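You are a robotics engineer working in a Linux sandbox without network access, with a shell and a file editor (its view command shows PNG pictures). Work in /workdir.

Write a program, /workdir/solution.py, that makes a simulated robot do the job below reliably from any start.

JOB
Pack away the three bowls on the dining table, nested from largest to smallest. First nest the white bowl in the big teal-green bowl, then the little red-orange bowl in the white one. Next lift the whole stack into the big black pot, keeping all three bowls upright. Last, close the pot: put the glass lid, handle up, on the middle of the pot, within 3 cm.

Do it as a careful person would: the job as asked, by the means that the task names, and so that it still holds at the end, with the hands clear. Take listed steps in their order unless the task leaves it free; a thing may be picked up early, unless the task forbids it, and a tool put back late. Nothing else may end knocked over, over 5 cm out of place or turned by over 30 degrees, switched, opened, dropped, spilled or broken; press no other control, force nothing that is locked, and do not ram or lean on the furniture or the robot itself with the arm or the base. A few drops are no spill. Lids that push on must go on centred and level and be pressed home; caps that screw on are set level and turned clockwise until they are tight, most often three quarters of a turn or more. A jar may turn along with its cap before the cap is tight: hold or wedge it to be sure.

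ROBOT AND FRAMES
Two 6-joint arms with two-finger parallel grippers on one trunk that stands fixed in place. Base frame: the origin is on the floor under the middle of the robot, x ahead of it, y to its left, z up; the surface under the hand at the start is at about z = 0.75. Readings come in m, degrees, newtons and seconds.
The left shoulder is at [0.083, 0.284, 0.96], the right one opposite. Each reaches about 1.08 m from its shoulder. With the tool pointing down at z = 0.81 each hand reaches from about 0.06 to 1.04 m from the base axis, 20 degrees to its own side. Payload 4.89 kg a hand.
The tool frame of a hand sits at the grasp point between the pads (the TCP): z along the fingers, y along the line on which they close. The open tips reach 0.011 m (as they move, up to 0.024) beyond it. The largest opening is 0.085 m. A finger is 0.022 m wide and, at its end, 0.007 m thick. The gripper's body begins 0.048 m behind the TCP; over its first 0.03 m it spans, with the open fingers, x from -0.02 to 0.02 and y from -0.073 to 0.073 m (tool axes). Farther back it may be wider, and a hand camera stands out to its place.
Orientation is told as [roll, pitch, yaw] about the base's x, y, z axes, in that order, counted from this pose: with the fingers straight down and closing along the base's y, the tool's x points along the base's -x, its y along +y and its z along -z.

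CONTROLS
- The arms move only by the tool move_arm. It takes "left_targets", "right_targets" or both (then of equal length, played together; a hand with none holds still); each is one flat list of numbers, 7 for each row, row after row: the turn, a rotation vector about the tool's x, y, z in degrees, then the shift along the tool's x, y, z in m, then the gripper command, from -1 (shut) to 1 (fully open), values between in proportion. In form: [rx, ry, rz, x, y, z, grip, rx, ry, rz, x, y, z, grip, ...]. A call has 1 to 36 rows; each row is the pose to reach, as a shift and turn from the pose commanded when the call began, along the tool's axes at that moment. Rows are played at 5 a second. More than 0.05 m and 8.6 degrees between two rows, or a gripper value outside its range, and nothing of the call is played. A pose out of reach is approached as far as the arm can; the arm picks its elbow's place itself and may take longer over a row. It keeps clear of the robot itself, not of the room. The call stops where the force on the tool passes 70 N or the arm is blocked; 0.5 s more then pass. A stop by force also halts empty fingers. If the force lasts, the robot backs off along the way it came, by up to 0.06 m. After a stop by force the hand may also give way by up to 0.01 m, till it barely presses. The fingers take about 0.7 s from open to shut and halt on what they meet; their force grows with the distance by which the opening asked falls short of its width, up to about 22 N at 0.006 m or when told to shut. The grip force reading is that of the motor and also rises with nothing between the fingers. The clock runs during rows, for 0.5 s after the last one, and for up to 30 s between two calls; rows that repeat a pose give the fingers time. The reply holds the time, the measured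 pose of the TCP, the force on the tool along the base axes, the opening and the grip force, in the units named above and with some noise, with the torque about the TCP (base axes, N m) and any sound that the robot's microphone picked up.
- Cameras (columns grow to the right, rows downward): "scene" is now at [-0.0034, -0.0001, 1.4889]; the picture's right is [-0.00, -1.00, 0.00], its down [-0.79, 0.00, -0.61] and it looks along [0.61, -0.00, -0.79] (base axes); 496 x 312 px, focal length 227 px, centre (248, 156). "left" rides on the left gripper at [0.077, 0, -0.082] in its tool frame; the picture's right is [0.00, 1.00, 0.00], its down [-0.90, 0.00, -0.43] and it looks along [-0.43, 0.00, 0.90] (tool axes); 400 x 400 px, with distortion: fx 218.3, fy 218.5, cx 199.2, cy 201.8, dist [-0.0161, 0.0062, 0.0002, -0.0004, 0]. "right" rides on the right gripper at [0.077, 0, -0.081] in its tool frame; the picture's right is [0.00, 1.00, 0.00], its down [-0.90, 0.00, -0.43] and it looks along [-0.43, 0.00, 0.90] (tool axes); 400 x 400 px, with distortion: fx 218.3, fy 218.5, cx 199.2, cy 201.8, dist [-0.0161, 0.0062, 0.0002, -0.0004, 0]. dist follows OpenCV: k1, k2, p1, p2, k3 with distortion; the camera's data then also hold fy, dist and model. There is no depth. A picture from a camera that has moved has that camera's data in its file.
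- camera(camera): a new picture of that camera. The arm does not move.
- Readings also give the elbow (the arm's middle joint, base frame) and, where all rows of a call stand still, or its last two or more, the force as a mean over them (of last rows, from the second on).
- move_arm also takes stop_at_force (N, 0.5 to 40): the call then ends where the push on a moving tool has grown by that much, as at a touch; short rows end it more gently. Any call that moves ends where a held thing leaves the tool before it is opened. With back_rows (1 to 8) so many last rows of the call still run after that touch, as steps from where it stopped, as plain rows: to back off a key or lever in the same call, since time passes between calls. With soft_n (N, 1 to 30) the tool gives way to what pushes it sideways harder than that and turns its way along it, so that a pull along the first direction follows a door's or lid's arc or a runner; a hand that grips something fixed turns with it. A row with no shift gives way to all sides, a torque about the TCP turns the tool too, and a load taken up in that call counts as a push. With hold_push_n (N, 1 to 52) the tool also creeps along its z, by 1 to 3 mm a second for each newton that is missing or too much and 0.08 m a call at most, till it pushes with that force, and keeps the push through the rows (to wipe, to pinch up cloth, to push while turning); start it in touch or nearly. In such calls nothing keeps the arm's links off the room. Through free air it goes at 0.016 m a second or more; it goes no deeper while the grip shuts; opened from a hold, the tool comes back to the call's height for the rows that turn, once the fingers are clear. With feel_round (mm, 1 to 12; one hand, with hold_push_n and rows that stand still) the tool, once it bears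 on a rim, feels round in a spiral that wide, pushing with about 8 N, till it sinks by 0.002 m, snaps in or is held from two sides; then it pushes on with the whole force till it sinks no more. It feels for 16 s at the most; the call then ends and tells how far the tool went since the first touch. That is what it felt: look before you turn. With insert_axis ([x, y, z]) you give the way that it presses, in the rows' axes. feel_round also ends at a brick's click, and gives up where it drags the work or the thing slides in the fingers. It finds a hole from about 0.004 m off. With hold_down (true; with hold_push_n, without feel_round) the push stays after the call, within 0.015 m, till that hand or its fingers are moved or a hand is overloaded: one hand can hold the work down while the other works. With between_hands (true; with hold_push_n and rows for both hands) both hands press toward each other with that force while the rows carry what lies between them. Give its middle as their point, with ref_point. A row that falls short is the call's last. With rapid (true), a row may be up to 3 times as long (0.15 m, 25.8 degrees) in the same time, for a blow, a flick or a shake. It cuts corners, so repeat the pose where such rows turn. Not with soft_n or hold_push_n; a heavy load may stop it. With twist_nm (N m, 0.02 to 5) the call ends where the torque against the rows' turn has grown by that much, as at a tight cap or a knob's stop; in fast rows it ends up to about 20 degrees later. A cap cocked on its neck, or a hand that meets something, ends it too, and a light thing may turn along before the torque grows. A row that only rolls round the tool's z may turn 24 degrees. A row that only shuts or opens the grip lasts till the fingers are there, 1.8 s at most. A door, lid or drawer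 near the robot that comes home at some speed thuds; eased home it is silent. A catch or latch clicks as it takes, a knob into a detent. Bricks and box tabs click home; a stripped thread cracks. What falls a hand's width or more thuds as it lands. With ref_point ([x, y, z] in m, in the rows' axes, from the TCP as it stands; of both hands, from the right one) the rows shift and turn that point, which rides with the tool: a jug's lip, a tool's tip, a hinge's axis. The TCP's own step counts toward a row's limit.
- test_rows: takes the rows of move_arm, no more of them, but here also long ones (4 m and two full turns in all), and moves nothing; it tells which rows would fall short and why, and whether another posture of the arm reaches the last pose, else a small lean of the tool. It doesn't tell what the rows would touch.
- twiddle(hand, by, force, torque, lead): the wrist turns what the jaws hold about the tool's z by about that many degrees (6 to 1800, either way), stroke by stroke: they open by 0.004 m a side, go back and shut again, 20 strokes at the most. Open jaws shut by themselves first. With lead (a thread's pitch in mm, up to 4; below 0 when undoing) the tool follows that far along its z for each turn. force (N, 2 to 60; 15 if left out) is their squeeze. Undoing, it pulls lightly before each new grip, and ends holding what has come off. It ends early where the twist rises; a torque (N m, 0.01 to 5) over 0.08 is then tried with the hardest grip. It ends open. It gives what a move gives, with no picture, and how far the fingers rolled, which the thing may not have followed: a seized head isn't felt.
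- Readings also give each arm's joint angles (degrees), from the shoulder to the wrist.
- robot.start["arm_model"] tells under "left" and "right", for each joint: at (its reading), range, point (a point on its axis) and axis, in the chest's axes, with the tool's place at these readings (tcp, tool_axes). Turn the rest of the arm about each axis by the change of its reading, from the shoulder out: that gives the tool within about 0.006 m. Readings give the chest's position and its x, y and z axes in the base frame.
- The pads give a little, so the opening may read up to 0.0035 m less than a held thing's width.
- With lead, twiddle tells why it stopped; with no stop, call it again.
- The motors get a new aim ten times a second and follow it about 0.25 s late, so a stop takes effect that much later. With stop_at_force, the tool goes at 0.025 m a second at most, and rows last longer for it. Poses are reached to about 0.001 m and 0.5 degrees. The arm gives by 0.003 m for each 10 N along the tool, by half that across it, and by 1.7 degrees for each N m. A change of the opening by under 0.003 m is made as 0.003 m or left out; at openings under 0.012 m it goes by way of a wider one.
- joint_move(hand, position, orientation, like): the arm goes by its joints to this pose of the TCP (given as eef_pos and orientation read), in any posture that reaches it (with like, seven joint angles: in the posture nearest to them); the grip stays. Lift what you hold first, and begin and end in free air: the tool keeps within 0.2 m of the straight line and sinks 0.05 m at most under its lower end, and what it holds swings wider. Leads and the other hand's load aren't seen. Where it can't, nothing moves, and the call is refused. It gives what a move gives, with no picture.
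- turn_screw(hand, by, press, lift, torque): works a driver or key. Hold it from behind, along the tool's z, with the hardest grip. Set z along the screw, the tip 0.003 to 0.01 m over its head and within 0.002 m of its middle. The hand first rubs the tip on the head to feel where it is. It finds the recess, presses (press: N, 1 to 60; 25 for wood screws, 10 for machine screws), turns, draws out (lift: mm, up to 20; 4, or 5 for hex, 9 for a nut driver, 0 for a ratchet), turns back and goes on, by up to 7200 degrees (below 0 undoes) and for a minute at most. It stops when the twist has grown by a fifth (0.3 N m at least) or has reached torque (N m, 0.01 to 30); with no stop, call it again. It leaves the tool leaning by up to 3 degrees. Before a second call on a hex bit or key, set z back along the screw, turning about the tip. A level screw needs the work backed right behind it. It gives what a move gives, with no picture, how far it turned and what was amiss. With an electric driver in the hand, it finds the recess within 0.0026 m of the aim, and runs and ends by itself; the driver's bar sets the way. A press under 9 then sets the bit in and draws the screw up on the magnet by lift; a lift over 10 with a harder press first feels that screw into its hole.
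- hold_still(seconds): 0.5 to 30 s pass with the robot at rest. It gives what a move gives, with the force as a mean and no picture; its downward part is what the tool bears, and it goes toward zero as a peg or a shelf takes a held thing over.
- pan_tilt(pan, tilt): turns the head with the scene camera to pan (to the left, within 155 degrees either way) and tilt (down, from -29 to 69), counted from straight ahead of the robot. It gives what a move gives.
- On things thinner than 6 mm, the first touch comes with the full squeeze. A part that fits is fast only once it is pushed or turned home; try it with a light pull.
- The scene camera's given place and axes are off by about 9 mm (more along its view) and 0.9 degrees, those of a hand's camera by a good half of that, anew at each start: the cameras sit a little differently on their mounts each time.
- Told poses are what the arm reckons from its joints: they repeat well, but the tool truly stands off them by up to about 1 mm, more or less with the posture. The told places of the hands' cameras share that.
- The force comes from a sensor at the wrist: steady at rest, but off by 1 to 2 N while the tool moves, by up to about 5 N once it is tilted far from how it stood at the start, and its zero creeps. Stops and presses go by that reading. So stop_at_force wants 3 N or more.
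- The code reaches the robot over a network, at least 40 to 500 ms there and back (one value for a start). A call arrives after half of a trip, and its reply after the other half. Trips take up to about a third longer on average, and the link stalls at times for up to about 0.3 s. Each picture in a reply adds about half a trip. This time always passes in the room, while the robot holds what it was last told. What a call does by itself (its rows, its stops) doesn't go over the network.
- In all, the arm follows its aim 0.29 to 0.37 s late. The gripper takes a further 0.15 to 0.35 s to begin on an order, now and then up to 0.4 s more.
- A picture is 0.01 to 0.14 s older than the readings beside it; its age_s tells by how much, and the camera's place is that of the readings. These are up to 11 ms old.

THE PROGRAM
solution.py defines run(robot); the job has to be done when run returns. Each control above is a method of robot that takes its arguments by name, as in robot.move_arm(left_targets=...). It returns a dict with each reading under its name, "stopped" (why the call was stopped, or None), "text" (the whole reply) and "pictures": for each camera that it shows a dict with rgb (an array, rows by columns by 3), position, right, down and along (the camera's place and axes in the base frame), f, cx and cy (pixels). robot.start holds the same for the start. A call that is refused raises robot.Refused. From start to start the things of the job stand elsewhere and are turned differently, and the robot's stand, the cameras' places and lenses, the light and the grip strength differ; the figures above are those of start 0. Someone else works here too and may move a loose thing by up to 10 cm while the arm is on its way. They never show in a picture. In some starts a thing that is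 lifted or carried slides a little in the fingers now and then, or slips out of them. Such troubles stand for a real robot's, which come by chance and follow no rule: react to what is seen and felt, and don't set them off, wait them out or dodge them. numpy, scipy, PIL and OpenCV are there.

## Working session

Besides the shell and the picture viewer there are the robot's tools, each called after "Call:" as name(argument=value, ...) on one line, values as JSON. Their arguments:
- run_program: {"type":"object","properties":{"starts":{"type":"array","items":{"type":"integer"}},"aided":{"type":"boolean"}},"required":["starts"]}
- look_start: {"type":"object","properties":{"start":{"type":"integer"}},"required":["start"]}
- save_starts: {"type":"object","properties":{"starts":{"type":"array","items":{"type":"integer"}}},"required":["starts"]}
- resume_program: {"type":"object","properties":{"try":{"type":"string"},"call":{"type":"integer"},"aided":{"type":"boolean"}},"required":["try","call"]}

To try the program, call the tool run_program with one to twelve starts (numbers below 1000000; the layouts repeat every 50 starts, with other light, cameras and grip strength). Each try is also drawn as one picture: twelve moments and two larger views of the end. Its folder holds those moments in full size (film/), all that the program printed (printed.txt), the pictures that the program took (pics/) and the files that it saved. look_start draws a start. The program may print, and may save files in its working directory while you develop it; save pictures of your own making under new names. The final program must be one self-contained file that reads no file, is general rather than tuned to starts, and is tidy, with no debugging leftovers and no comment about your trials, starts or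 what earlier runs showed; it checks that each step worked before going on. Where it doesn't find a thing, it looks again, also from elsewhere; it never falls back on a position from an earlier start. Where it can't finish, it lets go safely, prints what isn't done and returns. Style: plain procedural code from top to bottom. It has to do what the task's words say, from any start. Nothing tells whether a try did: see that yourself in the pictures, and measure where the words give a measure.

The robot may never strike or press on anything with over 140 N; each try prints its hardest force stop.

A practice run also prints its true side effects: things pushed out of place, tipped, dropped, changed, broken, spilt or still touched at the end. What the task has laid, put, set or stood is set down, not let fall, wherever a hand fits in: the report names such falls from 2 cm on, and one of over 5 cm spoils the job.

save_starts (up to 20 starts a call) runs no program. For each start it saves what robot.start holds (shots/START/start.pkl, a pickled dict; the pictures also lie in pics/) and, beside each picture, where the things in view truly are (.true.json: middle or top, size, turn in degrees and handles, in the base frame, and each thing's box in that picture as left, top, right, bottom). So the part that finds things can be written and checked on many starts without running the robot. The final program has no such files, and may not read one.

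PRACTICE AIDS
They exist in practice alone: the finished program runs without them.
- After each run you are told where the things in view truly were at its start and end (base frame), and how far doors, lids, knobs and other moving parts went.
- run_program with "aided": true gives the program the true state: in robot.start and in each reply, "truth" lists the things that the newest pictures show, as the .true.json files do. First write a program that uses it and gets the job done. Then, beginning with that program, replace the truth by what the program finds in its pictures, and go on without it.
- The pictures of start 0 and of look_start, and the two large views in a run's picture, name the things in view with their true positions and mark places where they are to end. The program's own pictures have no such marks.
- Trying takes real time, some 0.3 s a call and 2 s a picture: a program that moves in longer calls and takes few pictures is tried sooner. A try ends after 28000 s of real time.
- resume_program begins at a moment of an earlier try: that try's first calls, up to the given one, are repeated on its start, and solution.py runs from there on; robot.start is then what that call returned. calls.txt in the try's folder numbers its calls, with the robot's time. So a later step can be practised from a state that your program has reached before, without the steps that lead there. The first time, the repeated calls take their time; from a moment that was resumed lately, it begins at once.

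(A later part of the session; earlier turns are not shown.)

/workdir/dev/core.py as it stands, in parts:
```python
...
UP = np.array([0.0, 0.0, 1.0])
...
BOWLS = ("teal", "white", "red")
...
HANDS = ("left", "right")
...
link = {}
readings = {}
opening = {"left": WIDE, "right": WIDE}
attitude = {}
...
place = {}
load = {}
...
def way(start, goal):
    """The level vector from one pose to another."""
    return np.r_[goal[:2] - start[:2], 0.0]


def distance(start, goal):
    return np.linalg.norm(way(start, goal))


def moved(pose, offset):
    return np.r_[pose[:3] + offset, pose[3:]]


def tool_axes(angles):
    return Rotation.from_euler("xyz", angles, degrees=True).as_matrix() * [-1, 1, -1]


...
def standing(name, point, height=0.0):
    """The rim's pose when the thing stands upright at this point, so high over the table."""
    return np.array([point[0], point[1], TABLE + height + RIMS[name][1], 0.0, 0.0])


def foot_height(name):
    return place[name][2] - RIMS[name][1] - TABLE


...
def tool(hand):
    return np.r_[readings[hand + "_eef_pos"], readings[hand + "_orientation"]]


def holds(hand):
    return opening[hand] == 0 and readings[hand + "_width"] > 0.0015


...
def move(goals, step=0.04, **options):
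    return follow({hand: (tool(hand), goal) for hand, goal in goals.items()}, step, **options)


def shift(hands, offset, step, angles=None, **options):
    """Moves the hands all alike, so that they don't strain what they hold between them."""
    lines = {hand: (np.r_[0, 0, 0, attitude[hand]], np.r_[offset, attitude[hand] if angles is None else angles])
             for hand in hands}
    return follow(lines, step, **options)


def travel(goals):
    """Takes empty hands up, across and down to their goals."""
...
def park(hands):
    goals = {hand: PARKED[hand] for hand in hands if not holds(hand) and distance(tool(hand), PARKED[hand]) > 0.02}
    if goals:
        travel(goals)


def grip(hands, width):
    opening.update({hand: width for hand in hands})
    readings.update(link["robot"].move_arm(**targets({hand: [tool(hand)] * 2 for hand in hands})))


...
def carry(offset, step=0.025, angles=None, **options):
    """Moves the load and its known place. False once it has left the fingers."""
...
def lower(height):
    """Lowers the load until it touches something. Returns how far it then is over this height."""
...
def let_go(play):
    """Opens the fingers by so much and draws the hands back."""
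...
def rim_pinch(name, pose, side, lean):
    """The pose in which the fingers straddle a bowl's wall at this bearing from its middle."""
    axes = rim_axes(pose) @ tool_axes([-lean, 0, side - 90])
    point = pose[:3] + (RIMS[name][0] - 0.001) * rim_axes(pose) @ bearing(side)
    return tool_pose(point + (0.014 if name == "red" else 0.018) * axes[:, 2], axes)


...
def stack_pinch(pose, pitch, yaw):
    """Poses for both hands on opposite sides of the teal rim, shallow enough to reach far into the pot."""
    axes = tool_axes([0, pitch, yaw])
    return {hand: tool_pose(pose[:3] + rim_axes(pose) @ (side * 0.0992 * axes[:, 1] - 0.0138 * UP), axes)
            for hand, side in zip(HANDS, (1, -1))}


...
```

```bash
cd /workdir; awk '/stow>take>grip/{f=1} f' runs/007_start3/log.txt | grep -v "pic[0-9]\|nested\|find>\|park" | sed 's/stow>//; s/set_in_pot>//' | cut -c1-210 | head -120
```

```text
#110 t=174.5 take>grip left p=[0.4651, 0.0419, 0.8503] o=[-1.0, -0.2, 0.2] F=[2.4, -4.2, 0.0] T=[-0.56, 0.05, 0.23] w=0.0065 
#110 t=174.5 take>grip right p=[0.4638, -0.1542, 0.8497] o=[1.0, 0.0, 0.2] F=[-3.5, 3.3, 0.7] T=[0.39, -0.13, 0.2] w=0.0068 
#111 t=176.3 lift>carry left p=[0.4648, 0.0422, 0.873] o=[-1.2, -0.2, 0.2] F=[2.9, -4.1, -5.1] T=[-0.62, 0.07, 0.2] w=0.0065 
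#111 t=176.3 lift>carry right p=[0.4637, -0.154, 0.8733] o=[1.1, 0.1, 0.2] F=[-2.8, 4.7, -4.3] T=[0.53, -0.07, 0.18] w=0.0068 
      TRUE white [0.464, -0.057, 0.813] yaw 44.0 tilt 0 [0.78, 0.846]
      TRUE teal [0.463, -0.056, 0.819] yaw -75.0 tilt 0 [0.773, 0.865]
      TRUE red [0.463, -0.06, 0.809] yaw 93.0 tilt 0 [0.787, 0.83]
      spot teal left+right span 0.025 geo 0.37 cpu 0.4 [0.4633 -0.0558 0.8624] tilt 0.6 ERR [0.3 0.2] dz 0.0 truetilt 0
#114 t=179.1 lift>carry left p=[0.4642, 0.043, 0.9555] o=[0.8, -0.2, -0.2] F=[1.1, -0.5, -9.8] T=[0.53, 0.04, 0.0] w=0.0077 STOP stopped in row 5 (right hand): the held thing left the tool; the commanded pose i
#114 t=179.1 lift>carry right p=[0.4647, -0.1556, 0.9553] o=[0.1, -0.1, -0.2] F=[-0.7, 0.5, 0.5] T=[-0.09, -0.08, -0.03] w=0.0 STOP stopped in row 5 (right hand): the held thing left the tool; the commanded pos
#115 t=182.1 put_back>lower>carry left p=[0.4648, 0.0444, 0.9305] o=[0.9, 0.0, -0.2] F=[0.6, 0.2, -9.1] T=[0.39, 0.03, 0.01] w=0.0077 STOP stopped in row 11 (left hand): the force on the tool changed by as much
#115 t=182.1 put_back>lower>carry right p=[0.4647, -0.1551, 0.9284] o=[0.1, 0.0, -0.2] F=[-0.4, 0.4, 0.3] T=[-0.06, -0.06, 0.0] w=0.0 STOP stopped in row 11 (left hand): the force on the tool changed by as much
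#116 t=183.6 put_back>let_go>grip left p=[0.4644, 0.0434, 0.9311] o=[1.1, -0.1, -0.2] F=[0.9, 1.7, 1.4] T=[0.0, 0.07, -0.03] w=0.0281 
#116 t=183.6 put_back>let_go>grip right p=[0.4646, -0.1551, 0.9284] o=[0.1, 0.0, -0.2] F=[-0.3, 0.6, 0.3] T=[-0.08, -0.04, -0.01] w=0.0281 
#117 t=185.4 put_back>let_go left p=[0.4646, 0.0427, 0.9908] o=[0.9, -0.2, -0.2] F=[0.7, 0.2, -0.3] T=[-0.03, 0.07, -0.02] w=0.0281 
#117 t=185.4 put_back>let_go right p=[0.4643, -0.1556, 0.9887] o=[0.1, 0.0, -0.2] F=[-0.7, 0.8, -0.2] T=[-0.12, -0.08, 0.0] w=0.0281 
      TRUE white [0.462, 0.033, 0.789] yaw 46.0 tilt 0 [0.757, 0.822]
      TRUE teal [0.461, 0.039, 0.795] yaw -76.0 tilt 0 [0.75, 0.841]
      TRUE red [0.46, 0.023, 0.785] yaw 118.0 tilt 0 [0.764, 0.807]
      spot pot left span 0.18 geo 0.43 cpu 0.3 [0.7704 -0.0194 0.8827] tilt 0.2 ERR [0.4 0.6] dz -1.3 truetilt 0
      spot teal left span 0.18 geo 0.38 cpu 0.3 [0.4605 0.0395 0.8401] tilt 0.5 ERR [-0.5 0.5] dz 0.7 truetilt 0
      spot teal left span 0.18 geo 0.37 cpu 0.3 [0.4619 0.0394 0.8405] tilt 1.4 ERR [0.9 0.4] dz 1.1 truetilt 0
      spot white left span 0.04 geo 0.49 cpu 0.2 [0.4627 0.0337 0.8189] tilt 0.3 ERR [0.7 0.7] dz -1.4 truetilt 0
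      spot teal left span 0.18 geo 0.36 cpu 0.3 [0.4621 0.0394 0.8401] tilt 1.1 ERR [1.1 0.4] dz 0.7 truetilt 0
      spot white left span 0.04 geo 0.47 cpu 0.2 [0.4630 0.0337 0.8188] tilt 0.3 ERR [1.0 0.7] dz -1.5 truetilt 0
      spot red left span 0.04 geo 0.41 cpu 0.2 [0.4610 0.0235 0.8032] tilt 0.7 ERR [1.0 0.5] dz -2.3 truetilt 0
#130 t=207.0 take>travel left p=[0.462, 0.1382, 0.9305] o=[-0.2, -0.2, 0.3] F=[0.5, 0.2, -0.2] T=[-0.05, 0.04, 0.01] w=0.0281 
#130 t=207.0 take>travel right p=[0.4606, -0.06, 0.9294] o=[0.0, 0.1, 0.2] F=[-0.7, -0.3, 0.3] T=[0.03, -0.09, 0.01] w=0.0281 
#131 t=208.3 take>travel left p=[0.4615, 0.1387, 0.9106] o=[0.4, -0.1, -0.2] F=[0.2, 0.3, 0.5] T=[-0.07, 0.03, -0.01] w=0.0281 
#131 t=208.3 take>travel right p=[0.4621, -0.0604, 0.9093] o=[0.1, 0.1, 0.2] F=[-0.5, 0.4, 0.6] T=[-0.07, -0.07, 0.0] w=0.0281 
      spot teal left+right span 0.12 geo 0.30 cpu 0.1 [0.4610 0.0389 0.8400] tilt 1.0 ERR [0.0 -0.1] dz 0.6 truetilt 0
#134 t=213.3 take left p=[0.4612, 0.1384, 0.8514] o=[-0.1, 0.0, -0.2] F=[0.5, 0.7, 0.9] T=[-0.09, 0.04, 0.0] w=0.0281 
#134 t=213.3 take right p=[0.4613, -0.06, 0.8496] o=[-0.1, -0.3, -0.3] F=[-0.4, 0.0, 0.5] T=[-0.01, -0.04, 0.01] w=0.0281 
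      spot teal left+right span 0.006 geo 0.42 cpu 0.1 [0.4609 0.0390 0.8401] tilt 1.0 ERR [-0.1 -0.0] dz 0.7 truetilt 0
#137 t=215.9 take>grip left p=[0.4609, 0.1379, 0.8514] o=[-0.9, 0.0, -0.4] F=[-1.0, -2.1, 0.2] T=[-0.52, -0.01, -0.08] w=0.0065 
#137 t=215.9 take>grip right p=[0.4616, -0.0587, 0.8501] o=[1.0, -0.3, -0.4] F=[-0.4, 3.4, 0.7] T=[0.51, -0.06, -0.06] w=0.0068 
#138 t=218.2 lift>carry left p=[0.4612, 0.1389, 0.8759] o=[-0.1, 0.0, -0.2] F=[0.5, 0.5, -0.2] T=[-0.07, 0.05, -0.02] w=0.0 STOP stopped in row 5 (left hand): the held thing left the tool; the commanded pose is
#138 t=218.2 lift>carry right p=[0.4611, -0.0597, 0.8739] o=[1.0, -0.4, -0.2] F=[-1.3, -0.4, -0.1] T=[0.23, -0.15, 0.02] w=0.0044 STOP stopped in row 5 (left hand): the held thing left the tool; the commanded p
#139 t=219.5 put_back>lower>carry left p=[0.4612, 0.1386, 0.8755] o=[-0.1, 0.0, -0.2] F=[0.5, 0.4, 0.0] T=[-0.07, 0.05, -0.02] w=0.0 STOP stopped in row 3 (right hand): the force on the tool changed by as much 
#139 t=219.5 put_back>lower>carry right p=[0.4614, -0.0599, 0.8732] o=[1.2, -0.4, -0.1] F=[-0.8, -0.9, 0.1] T=[0.26, -0.16, 0.01] w=0.0044 STOP stopped in row 3 (right hand): the force on the tool changed by as
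#140 t=221.1 put_back>let_go>grip left p=[0.4612, 0.1387, 0.8756] o=[-0.1, 0.0, -0.2] F=[0.1, 0.4, 0.1] T=[-0.05, -0.03, -0.02] w=0.0248 
#140 t=221.1 put_back>let_go>grip right p=[0.4613, -0.0598, 0.8732] o=[0.7, -0.3, -0.1] F=[-0.2, 0.5, 0.6] T=[-0.08, -0.02, 0.0] w=0.0248 
#141 t=222.9 put_back>let_go left p=[0.4613, 0.1385, 0.935] o=[-0.1, 0.0, -0.2] F=[0.4, 0.2, 0.0] T=[-0.03, 0.04, -0.01] w=0.0248 
#141 t=222.9 put_back>let_go right p=[0.4605, -0.06, 0.9334] o=[0.7, -0.3, -0.1] F=[-0.1, 0.4, 0.1] T=[-0.07, 0.0, -0.01] w=0.0248 
      TRUE white [0.462, 0.023, 0.789] yaw 45.0 tilt 0 [0.757, 0.822]
      TRUE teal [0.46, 0.026, 0.795] yaw -75.0 tilt 0 [0.75, 0.841]
      TRUE red [0.46, 0.013, 0.785] yaw 117.0 tilt 0 [0.764, 0.807]
      spot pot left span 0.18 geo 0.43 cpu 0.4 [0.7704 -0.0193 0.8828] tilt 0.2 ERR [0.4 0.7] dz -1.2 truetilt 0
      spot teal left span 0.18 geo 0.38 cpu 0.3 [0.4615 0.0263 0.8402] tilt 1.3 ERR [1.5 0.3] dz 0.8 truetilt 0
      spot white left span 0.04 geo 0.50 cpu 0.2 [0.4623 0.0237 0.8187] tilt 0.3 ERR [0.3 0.7] dz -1.6 truetilt 0
      spot teal left span 0.18 geo 0.38 cpu 0.3 [0.4615 0.0262 0.8398] tilt 1.4 ERR [1.5 0.2] dz 0.4 truetilt 0
      spot white left span 0.04 geo 0.48 cpu 0.2 [0.4624 0.0238 0.8191] tilt 0.3 ERR [0.4 0.8] dz -1.2 truetilt 0
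      spot red left span 0.04 geo 0.42 cpu 0.2 [0.4602 0.0132 0.8028] tilt 0.4 ERR [0.2 0.2] dz -2.7 truetilt 0
#152 t=243.0 take>travel left p=[0.461, 0.1248, 0.9301] o=[-0.2, 0.1, 0.0] F=[0.4, 0.2, 0.6] T=[-0.04, 0.02, -0.01] w=0.0284 
#152 t=243.0 take>travel right p=[0.4616, -0.0733, 0.9292] o=[-0.2, 0.0, 0.0] F=[-0.5, -0.2, 0.7] T=[0.02, -0.07, 0.01] w=0.0281 
#153 t=244.2 take>travel left p=[0.4612, 0.1257, 0.9109] o=[0.3, 0.0, -0.1] F=[0.1, 0.5, 0.5] T=[-0.07, -0.01, 0.0] w=0.0284 
#153 t=244.2 take>travel right p=[0.4616, -0.0734, 0.9101] o=[-0.1, 0.0, -0.1] F=[-0.2, 0.3, 0.4] T=[-0.06, -0.01, 0.01] w=0.0281 
      spot teal left+right span 0.12 geo 0.31 cpu 0.1 [0.4604 0.0255 0.8395] tilt 1.4 ERR [0.4 -0.5] dz 0.1 truetilt 0
#156 t=249.4 take left p=[0.4605, 0.1239, 0.8498] o=[-0.1, 0.2, -0.1] F=[0.6, 0.7, 0.3] T=[-0.11, 0.06, 0.0] w=0.0284 
#156 t=249.4 take right p=[0.4596, -0.0731, 0.8488] o=[0.4, -0.1, -0.1] F=[-0.8, 0.8, 0.4] T=[-0.12, -0.1, 0.02] w=0.0281 
      spot teal left+right span 0.006 geo 0.45 cpu 0.1 [0.4603 0.0256 0.8396] tilt 1.4 ERR [0.3 -0.4] dz 0.2 truetilt 0
#159 t=252.0 take>grip left p=[0.4606, 0.1232, 0.8502] o=[-1.1, 0.2, -0.1] F=[0.1, -2.4, 0.8] T=[-0.54, 0.13, 0.0] w=0.0065 
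#159 t=252.0 take>grip right p=[0.4597, -0.0727, 0.849] o=[1.3, -0.1, -0.1] F=[-0.6, 3.1, 0.0] T=[0.51, -0.26, -0.03] w=0.0068 
#160 t=253.7 lift>carry left p=[0.4601, 0.1245, 0.8746] o=[-0.1, 0.2, -0.1] F=[0.4, 0.5, 0.3] T=[-0.07, 0.04, -0.02] w=0.0 STOP stopped in row 5 (left hand): the held thing left the tool; the commanded pose is 
#160 t=253.7 lift>carry right p=[0.4601, -0.0728, 0.874] o=[1.2, 0.0, 0.0] F=[-0.7, 2.2, 0.2] T=[0.44, -0.12, 0.03] w=0.0044 STOP stopped in row 5 (left hand): the held thing left the tool; the commanded pose i
#161 t=255.1 put_back>lower>carry left p=[0.4602, 0.1246, 0.8734] o=[-0.1, 0.2, -0.1] F=[0.7, 0.4, 0.1] T=[-0.05, 0.08, -0.01] w=0.0 STOP stopped in row 2 (right hand): the force on the tool changed by as much 
#161 t=255.1 put_back>lower>carry right p=[0.4605, -0.0725, 0.8746] o=[2.5, 0.0, 0.1] F=[-1.4, -0.3, 0.3] T=[0.56, -0.22, 0.02] w=0.0041 STOP stopped in row 2 (right hand): the force on the tool changed by as m
#162 t=256.5 put_back>let_go>grip left p=[0.4601, 0.1246, 0.8735] o=[-0.1, 0.2, -0.1] F=[0.4, 0.3, 0.4] T=[-0.04, 0.02, -0.01] w=0.024 
#162 t=256.5 put_back>let_go>grip right p=[0.4603, -0.0728, 0.8744] o=[1.2, -0.2, 0.1] F=[-1.0, 0.6, 0.5] T=[-0.09, -0.14, -0.01] w=0.024 
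#163 t=258.4 put_back>let_go left p=[0.4602, 0.124, 0.934] o=[-0.1, 0.1, -0.1] F=[0.5, 0.0, 0.0] T=[0.0, 0.04, -0.02] w=0.024 
#163 t=258.4 put_back>let_go right p=[0.4602, -0.0747, 0.9339] o=[1.2, -0.2, 0.1] F=[-1.2, 0.8, 0.3] T=[-0.13, -0.18, 0.0] w=0.024 
      TRUE white [0.462, 0.011, 0.789] yaw 46.0 tilt 0 [0.757, 0.822]
      TRUE teal [0.46, 0.008, 0.795] yaw -75.0 tilt 0 [0.75, 0.841]
      TRUE red [0.459, 0.001, 0.785] yaw 118.0 tilt 0 [0.764, 0.807]
      spot pot left span 0.18 geo 0.43 cpu 0.4 [0.7705 -0.0196 0.8826] tilt 0.2 ERR [0.5 0.4] dz -1.4 truetilt 0
      spot teal left span 0.18 geo 0.35 cpu 0.3 [0.4617 0.0090 0.8395] tilt 1.0 ERR [1.7 1.0] dz 0.1 truetilt 0
      spot white left span 0.04 geo 0.49 cpu 0.2 [0.4626 0.0117 0.8186] tilt 0.4 ERR [0.6 0.7] dz -1.7 truetilt 0
      spot teal left span 0.18 geo 0.38 cpu 0.3 [0.4619 0.0090 0.8401] tilt 1.3 ERR [1.9 1.0] dz 0.7 truetilt 0
      spot white left span 0.04 geo 0.47 cpu 0.2 [0.4627 0.0121 0.8197] tilt 0.1 ERR [0.7 1.1] dz -0.6 truetilt 0
      spot red left span 0.04 geo 0.42 cpu 0.2 [0.4601 0.0016 0.8034] tilt 0.2 ERR [1.1 0.6] dz -2.1 truetilt 0
#174 t=278.4 take>travel left p=[0.4618, 0.1083, 0.9308] o=[-0.3, 0.1, -0.4] F=[-0.2, 0.2, 0.4] T=[-0.05, -0.06, -0.01] w=0.0284 
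#174 t=278.4 take>travel right p=[0.4596, -0.0894, 0.9314] o=[0.0, 0.2, 0.2] F=[-0.8, 0.4, -0.1] T=[-0.06, -0.11, 0.01] w=0.0281 
#175 t=279.9 take>travel left p=[0.462, 0.108, 0.9104] o=[0.2, 0.0, 0.0] F=[0.2, 0.2, 0.6] T=[-0.02, 0.0, 0.01] w=0.0284 
#175 t=279.9 take>travel right p=[0.4615, -0.0906, 0.9094] o=[0.2, 0.1, 0.2] F=[-0.7, 0.6, 0.6] T=[-0.11, -0.1, 0.02] w=0.0281 
      spot teal left+right span 0.12 geo 0.32 cpu 0.2 [0.4607 0.0083 0.8398] tilt 1.3 ERR [0.7 0.3] dz 0.4 truetilt 0
#178 t=284.9 take left p=[0.4602, 0.1075, 0.8507] o=[0.2, 0.0, 0.0] F=[0.4, 0.6, 0.6] T=[-0.07, 0.05, 0.01] w=0.0284 
#178 t=284.9 take right p=[0.4607, -0.0902, 0.8498] o=[0.0, -0.3, -0.3] F=[-0.8, 0.6, 0.6] T=[-0.09, -0.1, 0.0] w=0.0281 
#179 t=286.5 take>grip left p=[0.4603, 0.1066, 0.8508] o=[-0.9, 0.0, 0.0] F=[0.7, -2.5, 0.1] T=[-0.52, 0.15, 0.0] w=0.0065 
#179 t=286.5 take>grip right p=[0.4605, -0.0894, 0.8502] o=[1.0, -0.3, -0.2] F=[-1.6, 2.5, 0.3] T=[0.56, -0.09, 0.09] w=0.0068 
#180 t=288.4 lift>carry left p=[0.4599, 0.1067, 0.8734] o=[-1.0, 0.0, 0.0] F=[0.5, -3.1, -4.9] T=[-0.61, -0.02, -0.02] w=0.0065 
#180 t=288.4 lift>carry right p=[0.4603, -0.0894, 0.873] o=[1.0, -0.2, -0.1] F=[-1.1, 3.8, -4.9] T=[0.45, -0.1, 0.11] w=0.0065 
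      TRUE white [0.462, 0.011, 0.812] yaw 46.0 tilt 0 [0.78, 0.845]
      TRUE teal [0.46, 0.008, 0.818] yaw -75.0 tilt 0 [0.772, 0.864]
      TRUE red [0.459, 0.001, 0.808] yaw 118.0 tilt 0 [0.787, 0.83]
      spot teal left+right span 0.025 geo 0.33 cpu 0.4 [0.4610 0.0083 0.8605] tilt 0.9 ERR [1.0 0.3] dz -0.9 truetilt 0
#183 t=292.0 lift>carry left p=[0.4598, 0.107, 1.0075] o=[-0.9, 0.0, 0.0] F=[0.4, -3.4, -5.6] T=[-0.53, 0.04, -0.04] w=0.0065 
#183 t=292.0 lift>carry right p=[0.4599, -0.0893, 1.0064] o=[1.2, -0.3, -0.2] F=[-0.4, 4.0, -4.2] T=[0.51, -0.06, 0.06] w=0.0065 
#185 t=295.9 line_up>carry left p=[0.7699, 0.0788, 1.0069] o=[-0.7, 0.1, -0.1] F=[-0.4, -5.8, -5.4] T=[-0.47, -0.17, -0.05] w=0.0056 
#185 t=295.9 line_up>carry right p=[0.7696, -0.1183, 1.0075] o=[1.1, -0.2, -0.3] F=[-1.1, 6.1, -4.0] T=[0.58, -0.08, 0.01] w=0.006 
      TRUE white [0.771, -0.018, 0.944] yaw 46.0 tilt 2 [0.908, 0.98]
      TRUE teal [0.77, -0.021, 0.95] yaw -75.0 tilt 2 [0.901, 0.999]
      TRUE red [0.769, -0.028, 0.94] yaw 118.0 tilt 2 [0.917, 0.964]
      spot pot left+right span 0.13 geo 0.41 cpu 0.2 [0.7701 -0.0197 0.8829] tilt 0.2 ERR [0.1 0.3] dz -1.1 truetilt 0
#188 t=303.9 lower>carry left p=[0.7704, 0.0789, 0.9193] o=[-0.7, 0.1, 0.0] F=[0.3, -4.8, -5.8] T=[-0.42, -0.01, 0.01] w=0.0053 
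#188 t=303.9 lower>carry right p=[0.7704, -0.1181, 0.9193] o=[1.2, -0.2, -0.2] F=[-1.2, 5.0, -3.3] T=[0.63, -0.12, 0.08] w=0.006 
#190 t=305.4 line_up>carry left p=[0.7695, 0.0787, 0.9194] o=[-0.6, 0.1, -0.1] F=[0.4, -4.9, -6.0] T=[-0.33, 0.03, -0.02] w=0.0053 
#190 t=305.4 line_up>carry right p=[0.7692, -0.1183, 0.9193] o=[1.3, -0.2, -0.2] F=[-1.0, 5.0, -3.5] T=[0.58, -0.15, 0.05] w=0.006 
      TRUE white [0.771, -0.018, 0.856] yaw 46.0 tilt 2 [0.821, 0.891]
      TRUE teal [0.769, -0.021, 0.862] yaw -75.0 tilt 2 [0.813, 0.911]
      TRUE red [0.768, -0.028, 0.852] yaw 118.0 tilt 2 [0.829, 0.876]
      spot pot left+right span 0.13 geo 0.35 cpu 0.2 [0.7703 -0.0196 0.8831] tilt 0.3 ERR [0.3 0.4] dz -0.9 truetilt 0
#193 t=311.2 lower>carry left p=[0.7693, 0.0789, 0.8644] o=[-0.7, 0.1, 0.0] F=[-0.7, -3.3, -0.7] T=[-0.27, -0.16, 0.1] w=0.0053 STOP stopped in row 21 (left hand): the force on the tool changed by as much as wa
#193 t=311.2 lower>carry right p=[0.7696, -0.1183, 0.8649] o=[1.3, -0.1, -0.1] F=[0.0, 3.4, 0.8] T=[0.24, 0.1, 0.08] w=0.006 STOP stopped in row 21 (left hand): the force on the tool changed by as much as was a
#194 t=312.9 let_go>grip left p=[0.7691, 0.0791, 0.8659] o=[-0.1, 0.0, 0.0] F=[-0.5, -4.1, 1.5] T=[0.07, -0.06, 0.02] w=0.0109 
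#194 t=312.9 let_go>grip right p=[0.77, -0.1202, 0.8664] o=[-0.3, -0.3, -0.2] F=[-0.9, 0.6, 3.3] T=[-0.12, 0.0, -0.01] w=0.0109 
#195 t=314.8 let_go left p=[0.7691, 0.08, 0.9251] o=[-0.1, 0.0, 0.0] F=[-0.3, 0.3, -0.3] T=[-0.03, -0.08, 0.0] w=0.0109 
#195 t=314.8 let_go right p=[0.7695, -0.1204, 0.9251] o=[-0.2, -0.3, -0.1] F=[-1.0, 1.1, 0.6] T=[-0.16, -0.13, -0.01] w=0.0109 
      TRUE white [0.771, -0.02, 0.794] yaw 46.0 tilt 0 [0.762, 0.827]
      TRUE teal [0.769, -0.024, 0.8] yaw -75.0 tilt 0 [0.755, 0.846]
      TRUE red [0.768, -0.031, 0.79] yaw 118.0 tilt 0 [0.769, 0.812]
```

```bash
cd /workdir; grep -B3 -A14 "held thing left" runs/007_start7/log.txt | grep -v "pic[0-9]\|nested\|find>\|park" | sed 's/stow>//; s/set_in_pot>//; s/STOP stopped in/STOP/' | cut -c1-200 | head -70; grep -h "mount" runs/007_start*/log.txt
```

```text
      TRUE white [0.379, 0.182, 0.803] yaw 165.0 tilt 3 [0.765, 0.84]
      spot white left span 0.025 geo 0.23 cpu 0.2 [0.3781 0.1816 0.8345] tilt 2.8 ERR [-0.9 -0.4] dz 6.2 truetilt 3
#49 t=75.6 nest>set_in_bowl>lift>carry left p=[0.3768, 0.2519, 0.9292] o=[-13.9, 0.0, 0.2] F=[-0.1, -0.5, 0.6] T=[0.08, -0.03, -0.02] w=0.0 STOP row 5 (left hand): the held thing left the tool; the co
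#50 t=77.1 nest>put_back>let_go>grip left p=[0.3768, 0.2519, 0.9294] o=[-14.0, 0.1, 0.2] F=[-0.2, -0.4, 0.6] T=[0.05, -0.06, -0.02] w=0.0199 
#51 t=78.9 nest>put_back>let_go left p=[0.377, 0.2668, 0.9872] o=[-14.0, 0.1, 0.2] F=[-0.1, 0.1, 0.7] T=[-0.02, -0.04, -0.01] w=0.0199 
      TRUE white [0.379, 0.202, 0.783] yaw 163.0 tilt 0 [0.75, 0.815]
      spot teal left span 0.18 geo 0.40 cpu 0.3 [0.4396 -0.0504 0.8395] tilt 0.6 ERR [-0.4 -0.4] dz 0.1 truetilt 0
      spot white left span 0.04 geo 0.03 cpu 0.2 NONE
      spot white left span 0.18 geo 0.50 cpu 0.2 [0.3787 0.2022 0.8136] tilt 0.2 ERR [-0.3 0.2] dz 0.3 truetilt 0
#66 t=90.0 nest>take>travel left p=[0.3794, 0.2897, 0.93] o=[-14.0, 0.4, -0.1] F=[-0.4, 0.0, 1.2] T=[0.03, -0.1, 0.0] w=0.0279 
#67 t=91.6 nest>take>travel left p=[0.3794, 0.29, 0.8782] o=[-14.2, 0.0, -0.2] F=[-0.3, 0.1, 0.7] T=[0.0, -0.05, 0.0] w=0.0279 
      spot white left span 0.12 geo 0.48 cpu 0.1 [0.3785 0.2022 0.8135] tilt 0.2 ERR [-0.5 0.2] dz 0.2 truetilt 0
--
      spot teal left+right span 0.025 geo 0.25 cpu 0.4 [0.4409 -0.0473 0.8609] tilt 1.3 ERR [0.9 0.7] dz 0.5 truetilt 0
#139 t=199.2 lift>carry left p=[0.4416, 0.0505, 0.9956] o=[0.1, -0.1, 0.3] F=[0.7, 0.5, 0.0] T=[-0.08, 0.09, 0.0] w=0.0 STOP row 7 (left hand): the held thing left the tool; the commanded pose is now 
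#139 t=199.2 lift>carry right p=[0.4412, -0.1473, 0.9941] o=[-0.1, -0.2, 0.4] F=[-0.6, -0.5, -0.7] T=[0.07, -0.07, -0.03] w=0.0 STOP row 7 (left hand): the held thing left the tool; the commanded pose
#140 t=200.8 put_back>let_go>grip left p=[0.4416, 0.0505, 0.9955] o=[0.1, 0.0, 0.3] F=[0.7, 0.5, 0.2] T=[-0.06, 0.09, -0.01] w=0.0199 
#140 t=200.8 put_back>let_go>grip right p=[0.4412, -0.1473, 0.9945] o=[-0.1, -0.2, 0.4] F=[0.0, -0.2, -0.5] T=[0.02, 0.01, -0.03] w=0.0199 
#141 t=202.7 put_back>let_go left p=[0.4414, 0.0505, 1.0553] o=[0.1, 0.0, 0.3] F=[1.0, 0.7, 0.3] T=[-0.1, 0.13, -0.01] w=0.0199 
#141 t=202.7 put_back>let_go right p=[0.441, -0.1474, 1.054] o=[-0.1, -0.2, 0.4] F=[0.2, -0.9, 0.0] T=[0.12, 0.03, -0.05] w=0.0199 
      TRUE white [0.449, -0.238, 0.79] yaw 167.0 tilt 0 [0.757, 0.823]
      TRUE teal [0.443, -0.223, 0.795] yaw 90.0 tilt 0 [0.75, 0.841]
      TRUE red [0.443, -0.237, 0.786] yaw 77.0 tilt 0 [0.764, 0.808]
      spot pot left span 0.18 geo 0.45 cpu 0.3 [0.7196 -0.0200 0.8838] tilt 0.3 ERR [-0.4 -0.0] dz -0.2 truetilt 0
--
      TRUE lid [0.599, -0.381, 0.809] yaw -66.0 tilt 0 [0.775, 0.842]
      spot lid right span 0.025 geo 0.09 cpu 0.2 [0.5991 -0.3765 0.7797] tilt 1.5 ERR [0.1 4.5] dz 0.9 truetilt 0
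#199 t=298.9 close>set_on_pot>lift>carry right p=[0.6013, -0.3869, 0.9744] o=[0.7, -19.6, 113.6] F=[-1.0, 0.0, -0.9] T=[-0.01, -0.11, -0.06] w=0.0 STOP row 7 (right hand): the held thing left the tool
#200 t=300.3 close>put_back>let_go>grip right p=[0.6013, -0.3869, 0.9742] o=[0.8, -19.7, 113.6] F=[-1.2, -0.1, -0.9] T=[0.0, -0.14, -0.07] w=0.0199 
#201 t=302.1 close>put_back>let_go right p=[0.61, -0.4051, 1.031] o=[0.8, -19.7, 113.6] F=[-1.0, 0.1, -0.7] T=[-0.04, -0.12, -0.08] w=0.0199 
      TRUE lid [0.597, -0.377, 0.783] yaw -65.0 tilt 0 [0.75, 0.817]
      spot lid right span 0.18 geo 0.49 cpu 1.0 [0.5979 -0.3766 0.7539] tilt 0.6 ERR [0.9 0.4] dz 0.1 truetilt 0
      handle 117.0 true -65.0
#205 t=311.9 close>take>travel right p=[0.6114, -0.4019, 0.9302] o=[0.9, -20.2, 116.8] F=[-1.2, 0.1, -0.4] T=[-0.03, -0.13, -0.07] w=0.0451 
#206 t=313.7 close>take>travel right p=[0.6119, -0.4015, 0.8697] o=[0.9, -20.2, 116.7] F=[-0.9, 0.3, 0.3] T=[-0.1, -0.12, -0.03] w=0.0451 
      spot lid right span 0.12 geo 0.31 cpu 0.1 [0.5967 -0.3755 0.7542] tilt 0.6 ERR [-0.3 1.5] dz 0.4 truetilt 0
#208 t=318.4 close>take right p=[0.6015, -0.3826, 0.8135] o=[0.1, -20.2, 117.0] F=[-0.9, 0.1, 0.3] T=[-0.06, -0.12, -0.04] w=0.0451 
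      spot lid right span 0.006 geo 0.14 cpu 0.1 [0.5959 -0.3746 0.7543] tilt 0.6 ERR [-1.1 2.4] dz 0.5 truetilt 0
      mount [-7.1 -5.5 2.4] [-0.62 -0.30 0.25] 0.21
      mount [1.7 2.6 1.9] [0.47 0.09 0.01] 0.22
      mount [-2.8 -7.2 3.4] [0.11 0.20 -0.76] 0.26
      mount [-4.3 4.8 6.3] [-0.52 0.35 0.04] 0.25
      mount [1.0 0.2 0.8] [-0.40 0.10 0.07] 0.34
      mount [-1.2 0.8 -10.9] [0.37 -0.55 0.21] 0.14
      mount [0.3 0.2 8.0] [-0.49 0.55 -0.16] 0.29
      mount [0.4 -3.4 1.6] [0.41 0.44 -0.00] 0.16
      mount [-0.1 -1.7 -3.1] [0.08 0.15 0.16] 0.24
      mount [-2.0 -4.4 9.9] [0.16 0.06 0.02] 0.12
      mount [-1.7 4.6 -1.5] [-0.28 -0.36 -0.26] 0.3
      mount [1.9 -1.9 1.3] [0.33 -0.32 -0.31] 0.13
```

View /workdir/runs/007_start7/film.png

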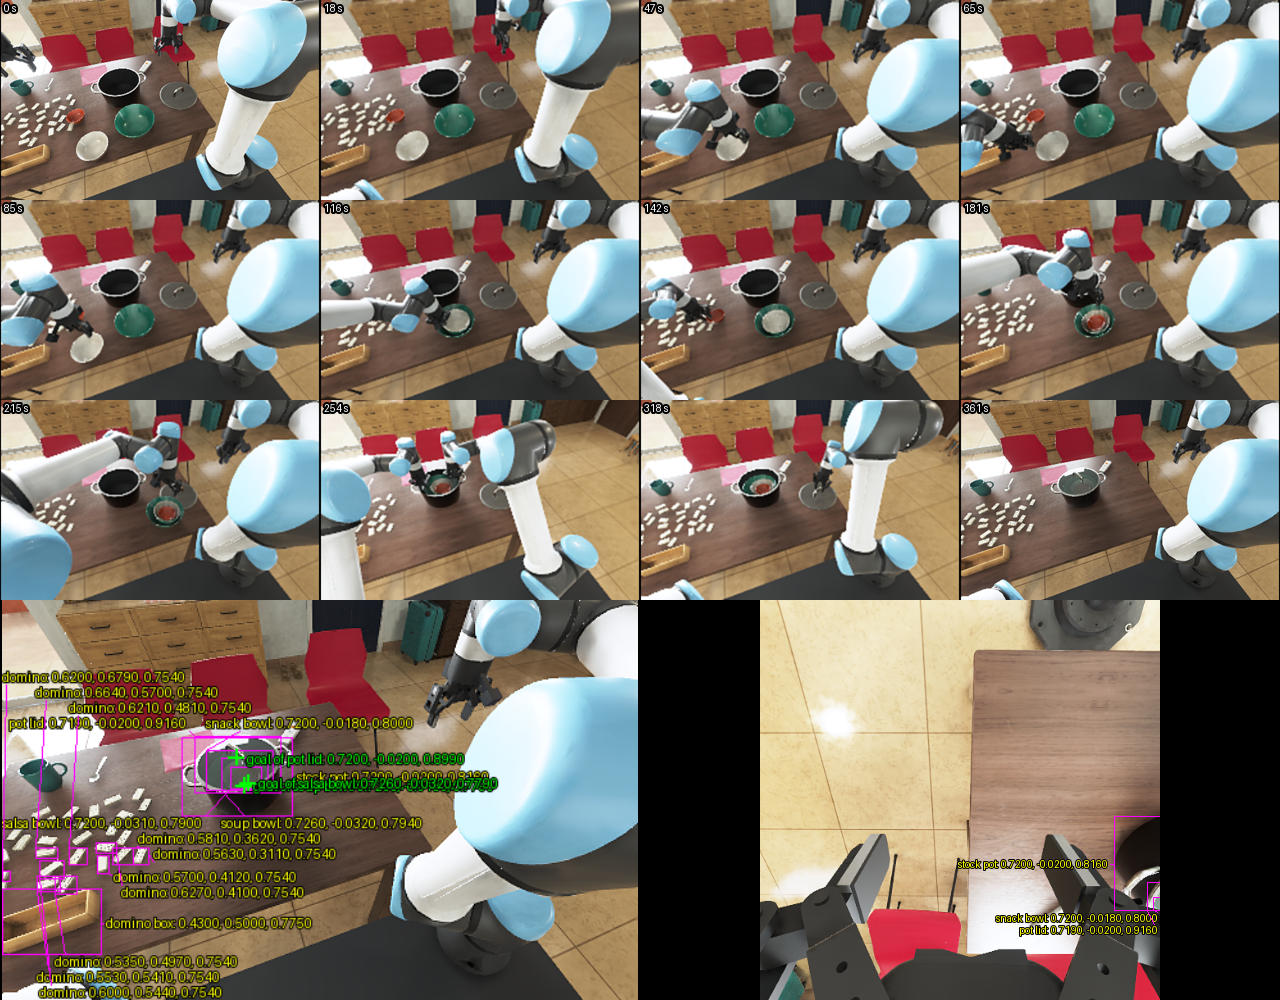

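```bash
cd /workdir; cat > dev/x1.py <<'EOF'

# ---- experiment: one hand lets go of the stack
_N={'white':'soup bowl','teal':'snack bowl','red':'salsa bowl','pot':'stock pot','lid':'pot lid'}
TT={}
def tru(r=None):
    r=r or link['robot'].camera(camera='scene')
    for t in r['truth']:
        for k,n in _N.items():
            if t['name']==n and 'centre' in t: TT[k]=t; place[k]=standing(k,t['centre'],t['foot_top_z'][0]-0.75)
def st(): return ' '.join(f"{k[0]}{TT[k]['tilt']}" for k in BOWLS)+f" y{TT['teal']['centre'][1]:.2f} dw{distance(place['teal'],place['white']):.3f} dr{distance(place['red'],place['white']):.3f}"
def blind(name,goals):
    hands=list(goals); load.update(name=name,hands=hands,origin=place[name],angles=goals[hands[0]][3:]); opening.update({h:0.028 for h in hands})
    travel({h:moved(g,-0.06*tool_axes(g[3:])[:,2]) for h,g in goals.items()}); move(goals,0.015); grip(hands,0)
def run(robot):
    link['robot']=robot; readings.update(robot.start); attitude.update({h:tool(h)[3:] for h in HANDS}); tru(robot.start)
    park(['right'])
    for n,into in (('white','teal'),('red','white')):
        for _ in range(4):
            blind(n,{'left':rim_pinch(n,place[n],90,14)})
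            if holds('left') and carry(0.16*UP) and carry(way(place[n],place[into])-[0,0.005,0],angles=np.array([-10.,0,0])) and carry(-0.12*UP): lower(foot_height(into)+0.007)
            let_go(0.009); travel({'left':np.r_[0.45,0.5,1.0,0,0,0]}); tru()
            if distance(place[n],place[into])<0.03: break
    rng=np.random.default_rng(int(abs(robot.start['right_eef_pos'][0])*1e4)); k0=rng.integers(3)
    for k in range(7):
        depth=(0.0138,0.0198,0.0258)[(k+k0)%3]; H=(0.15,0.15,0.15,0.10,0.10,0.10,0.15)[k]
        g={h:moved(p,-(depth-0.0138)*UP-s*(depth-0.0138)*0.12*np.array([0,1,0])) for (h,p),s in zip(stack_pinch(place['teal'],0,0).items(),(1,-1))}
        blind('teal',g); y0=place['teal'][1]; gf=readings['left_grip_force']; w=(readings['left_width'],readings['right_width'])
        ok=carry(H*UP,0.02); loser='left' if y0>0.02 else 'right'; keeper='right' if loser=='left' else 'left'
        if ok: grip([loser],readings[loser+'_width']+0.004); readings.update(robot.hold_still(seconds=0.6))
        else: keeper='left' if holds('left') else 'right'
        tru(); s=f"d{depth*1000+2:.0f} H{H} gf{gf:.0f} w{w[0]*1000:.0f}/{w[1]*1000:.0f} {'forced' if ok else 'OWN'} keep={holds(keeper)} F{readings[keeper+'_ft_force'][2]} [{st()}]"
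        if holds(keeper):
            for _ in range(2):
                if not shift(HANDS,-0.09*UP,0.003,stop_at_force=13): break
            tru(); s+=f" low z{tool(keeper)[2]:.3f} [{st()}]"
        grip(HANDS,0.028); shift(HANDS,0.09*UP,0.02); load.clear(); park(HANDS); tru(); print(s,'end',st())
        if max(TT[b]['tilt'] for b in BOWLS)>10 or distance(place['teal'],place['red'])>0.04: break
EOF
cat dev/core.py dev/x1.py > solution.py
```

```text
(no output)
```

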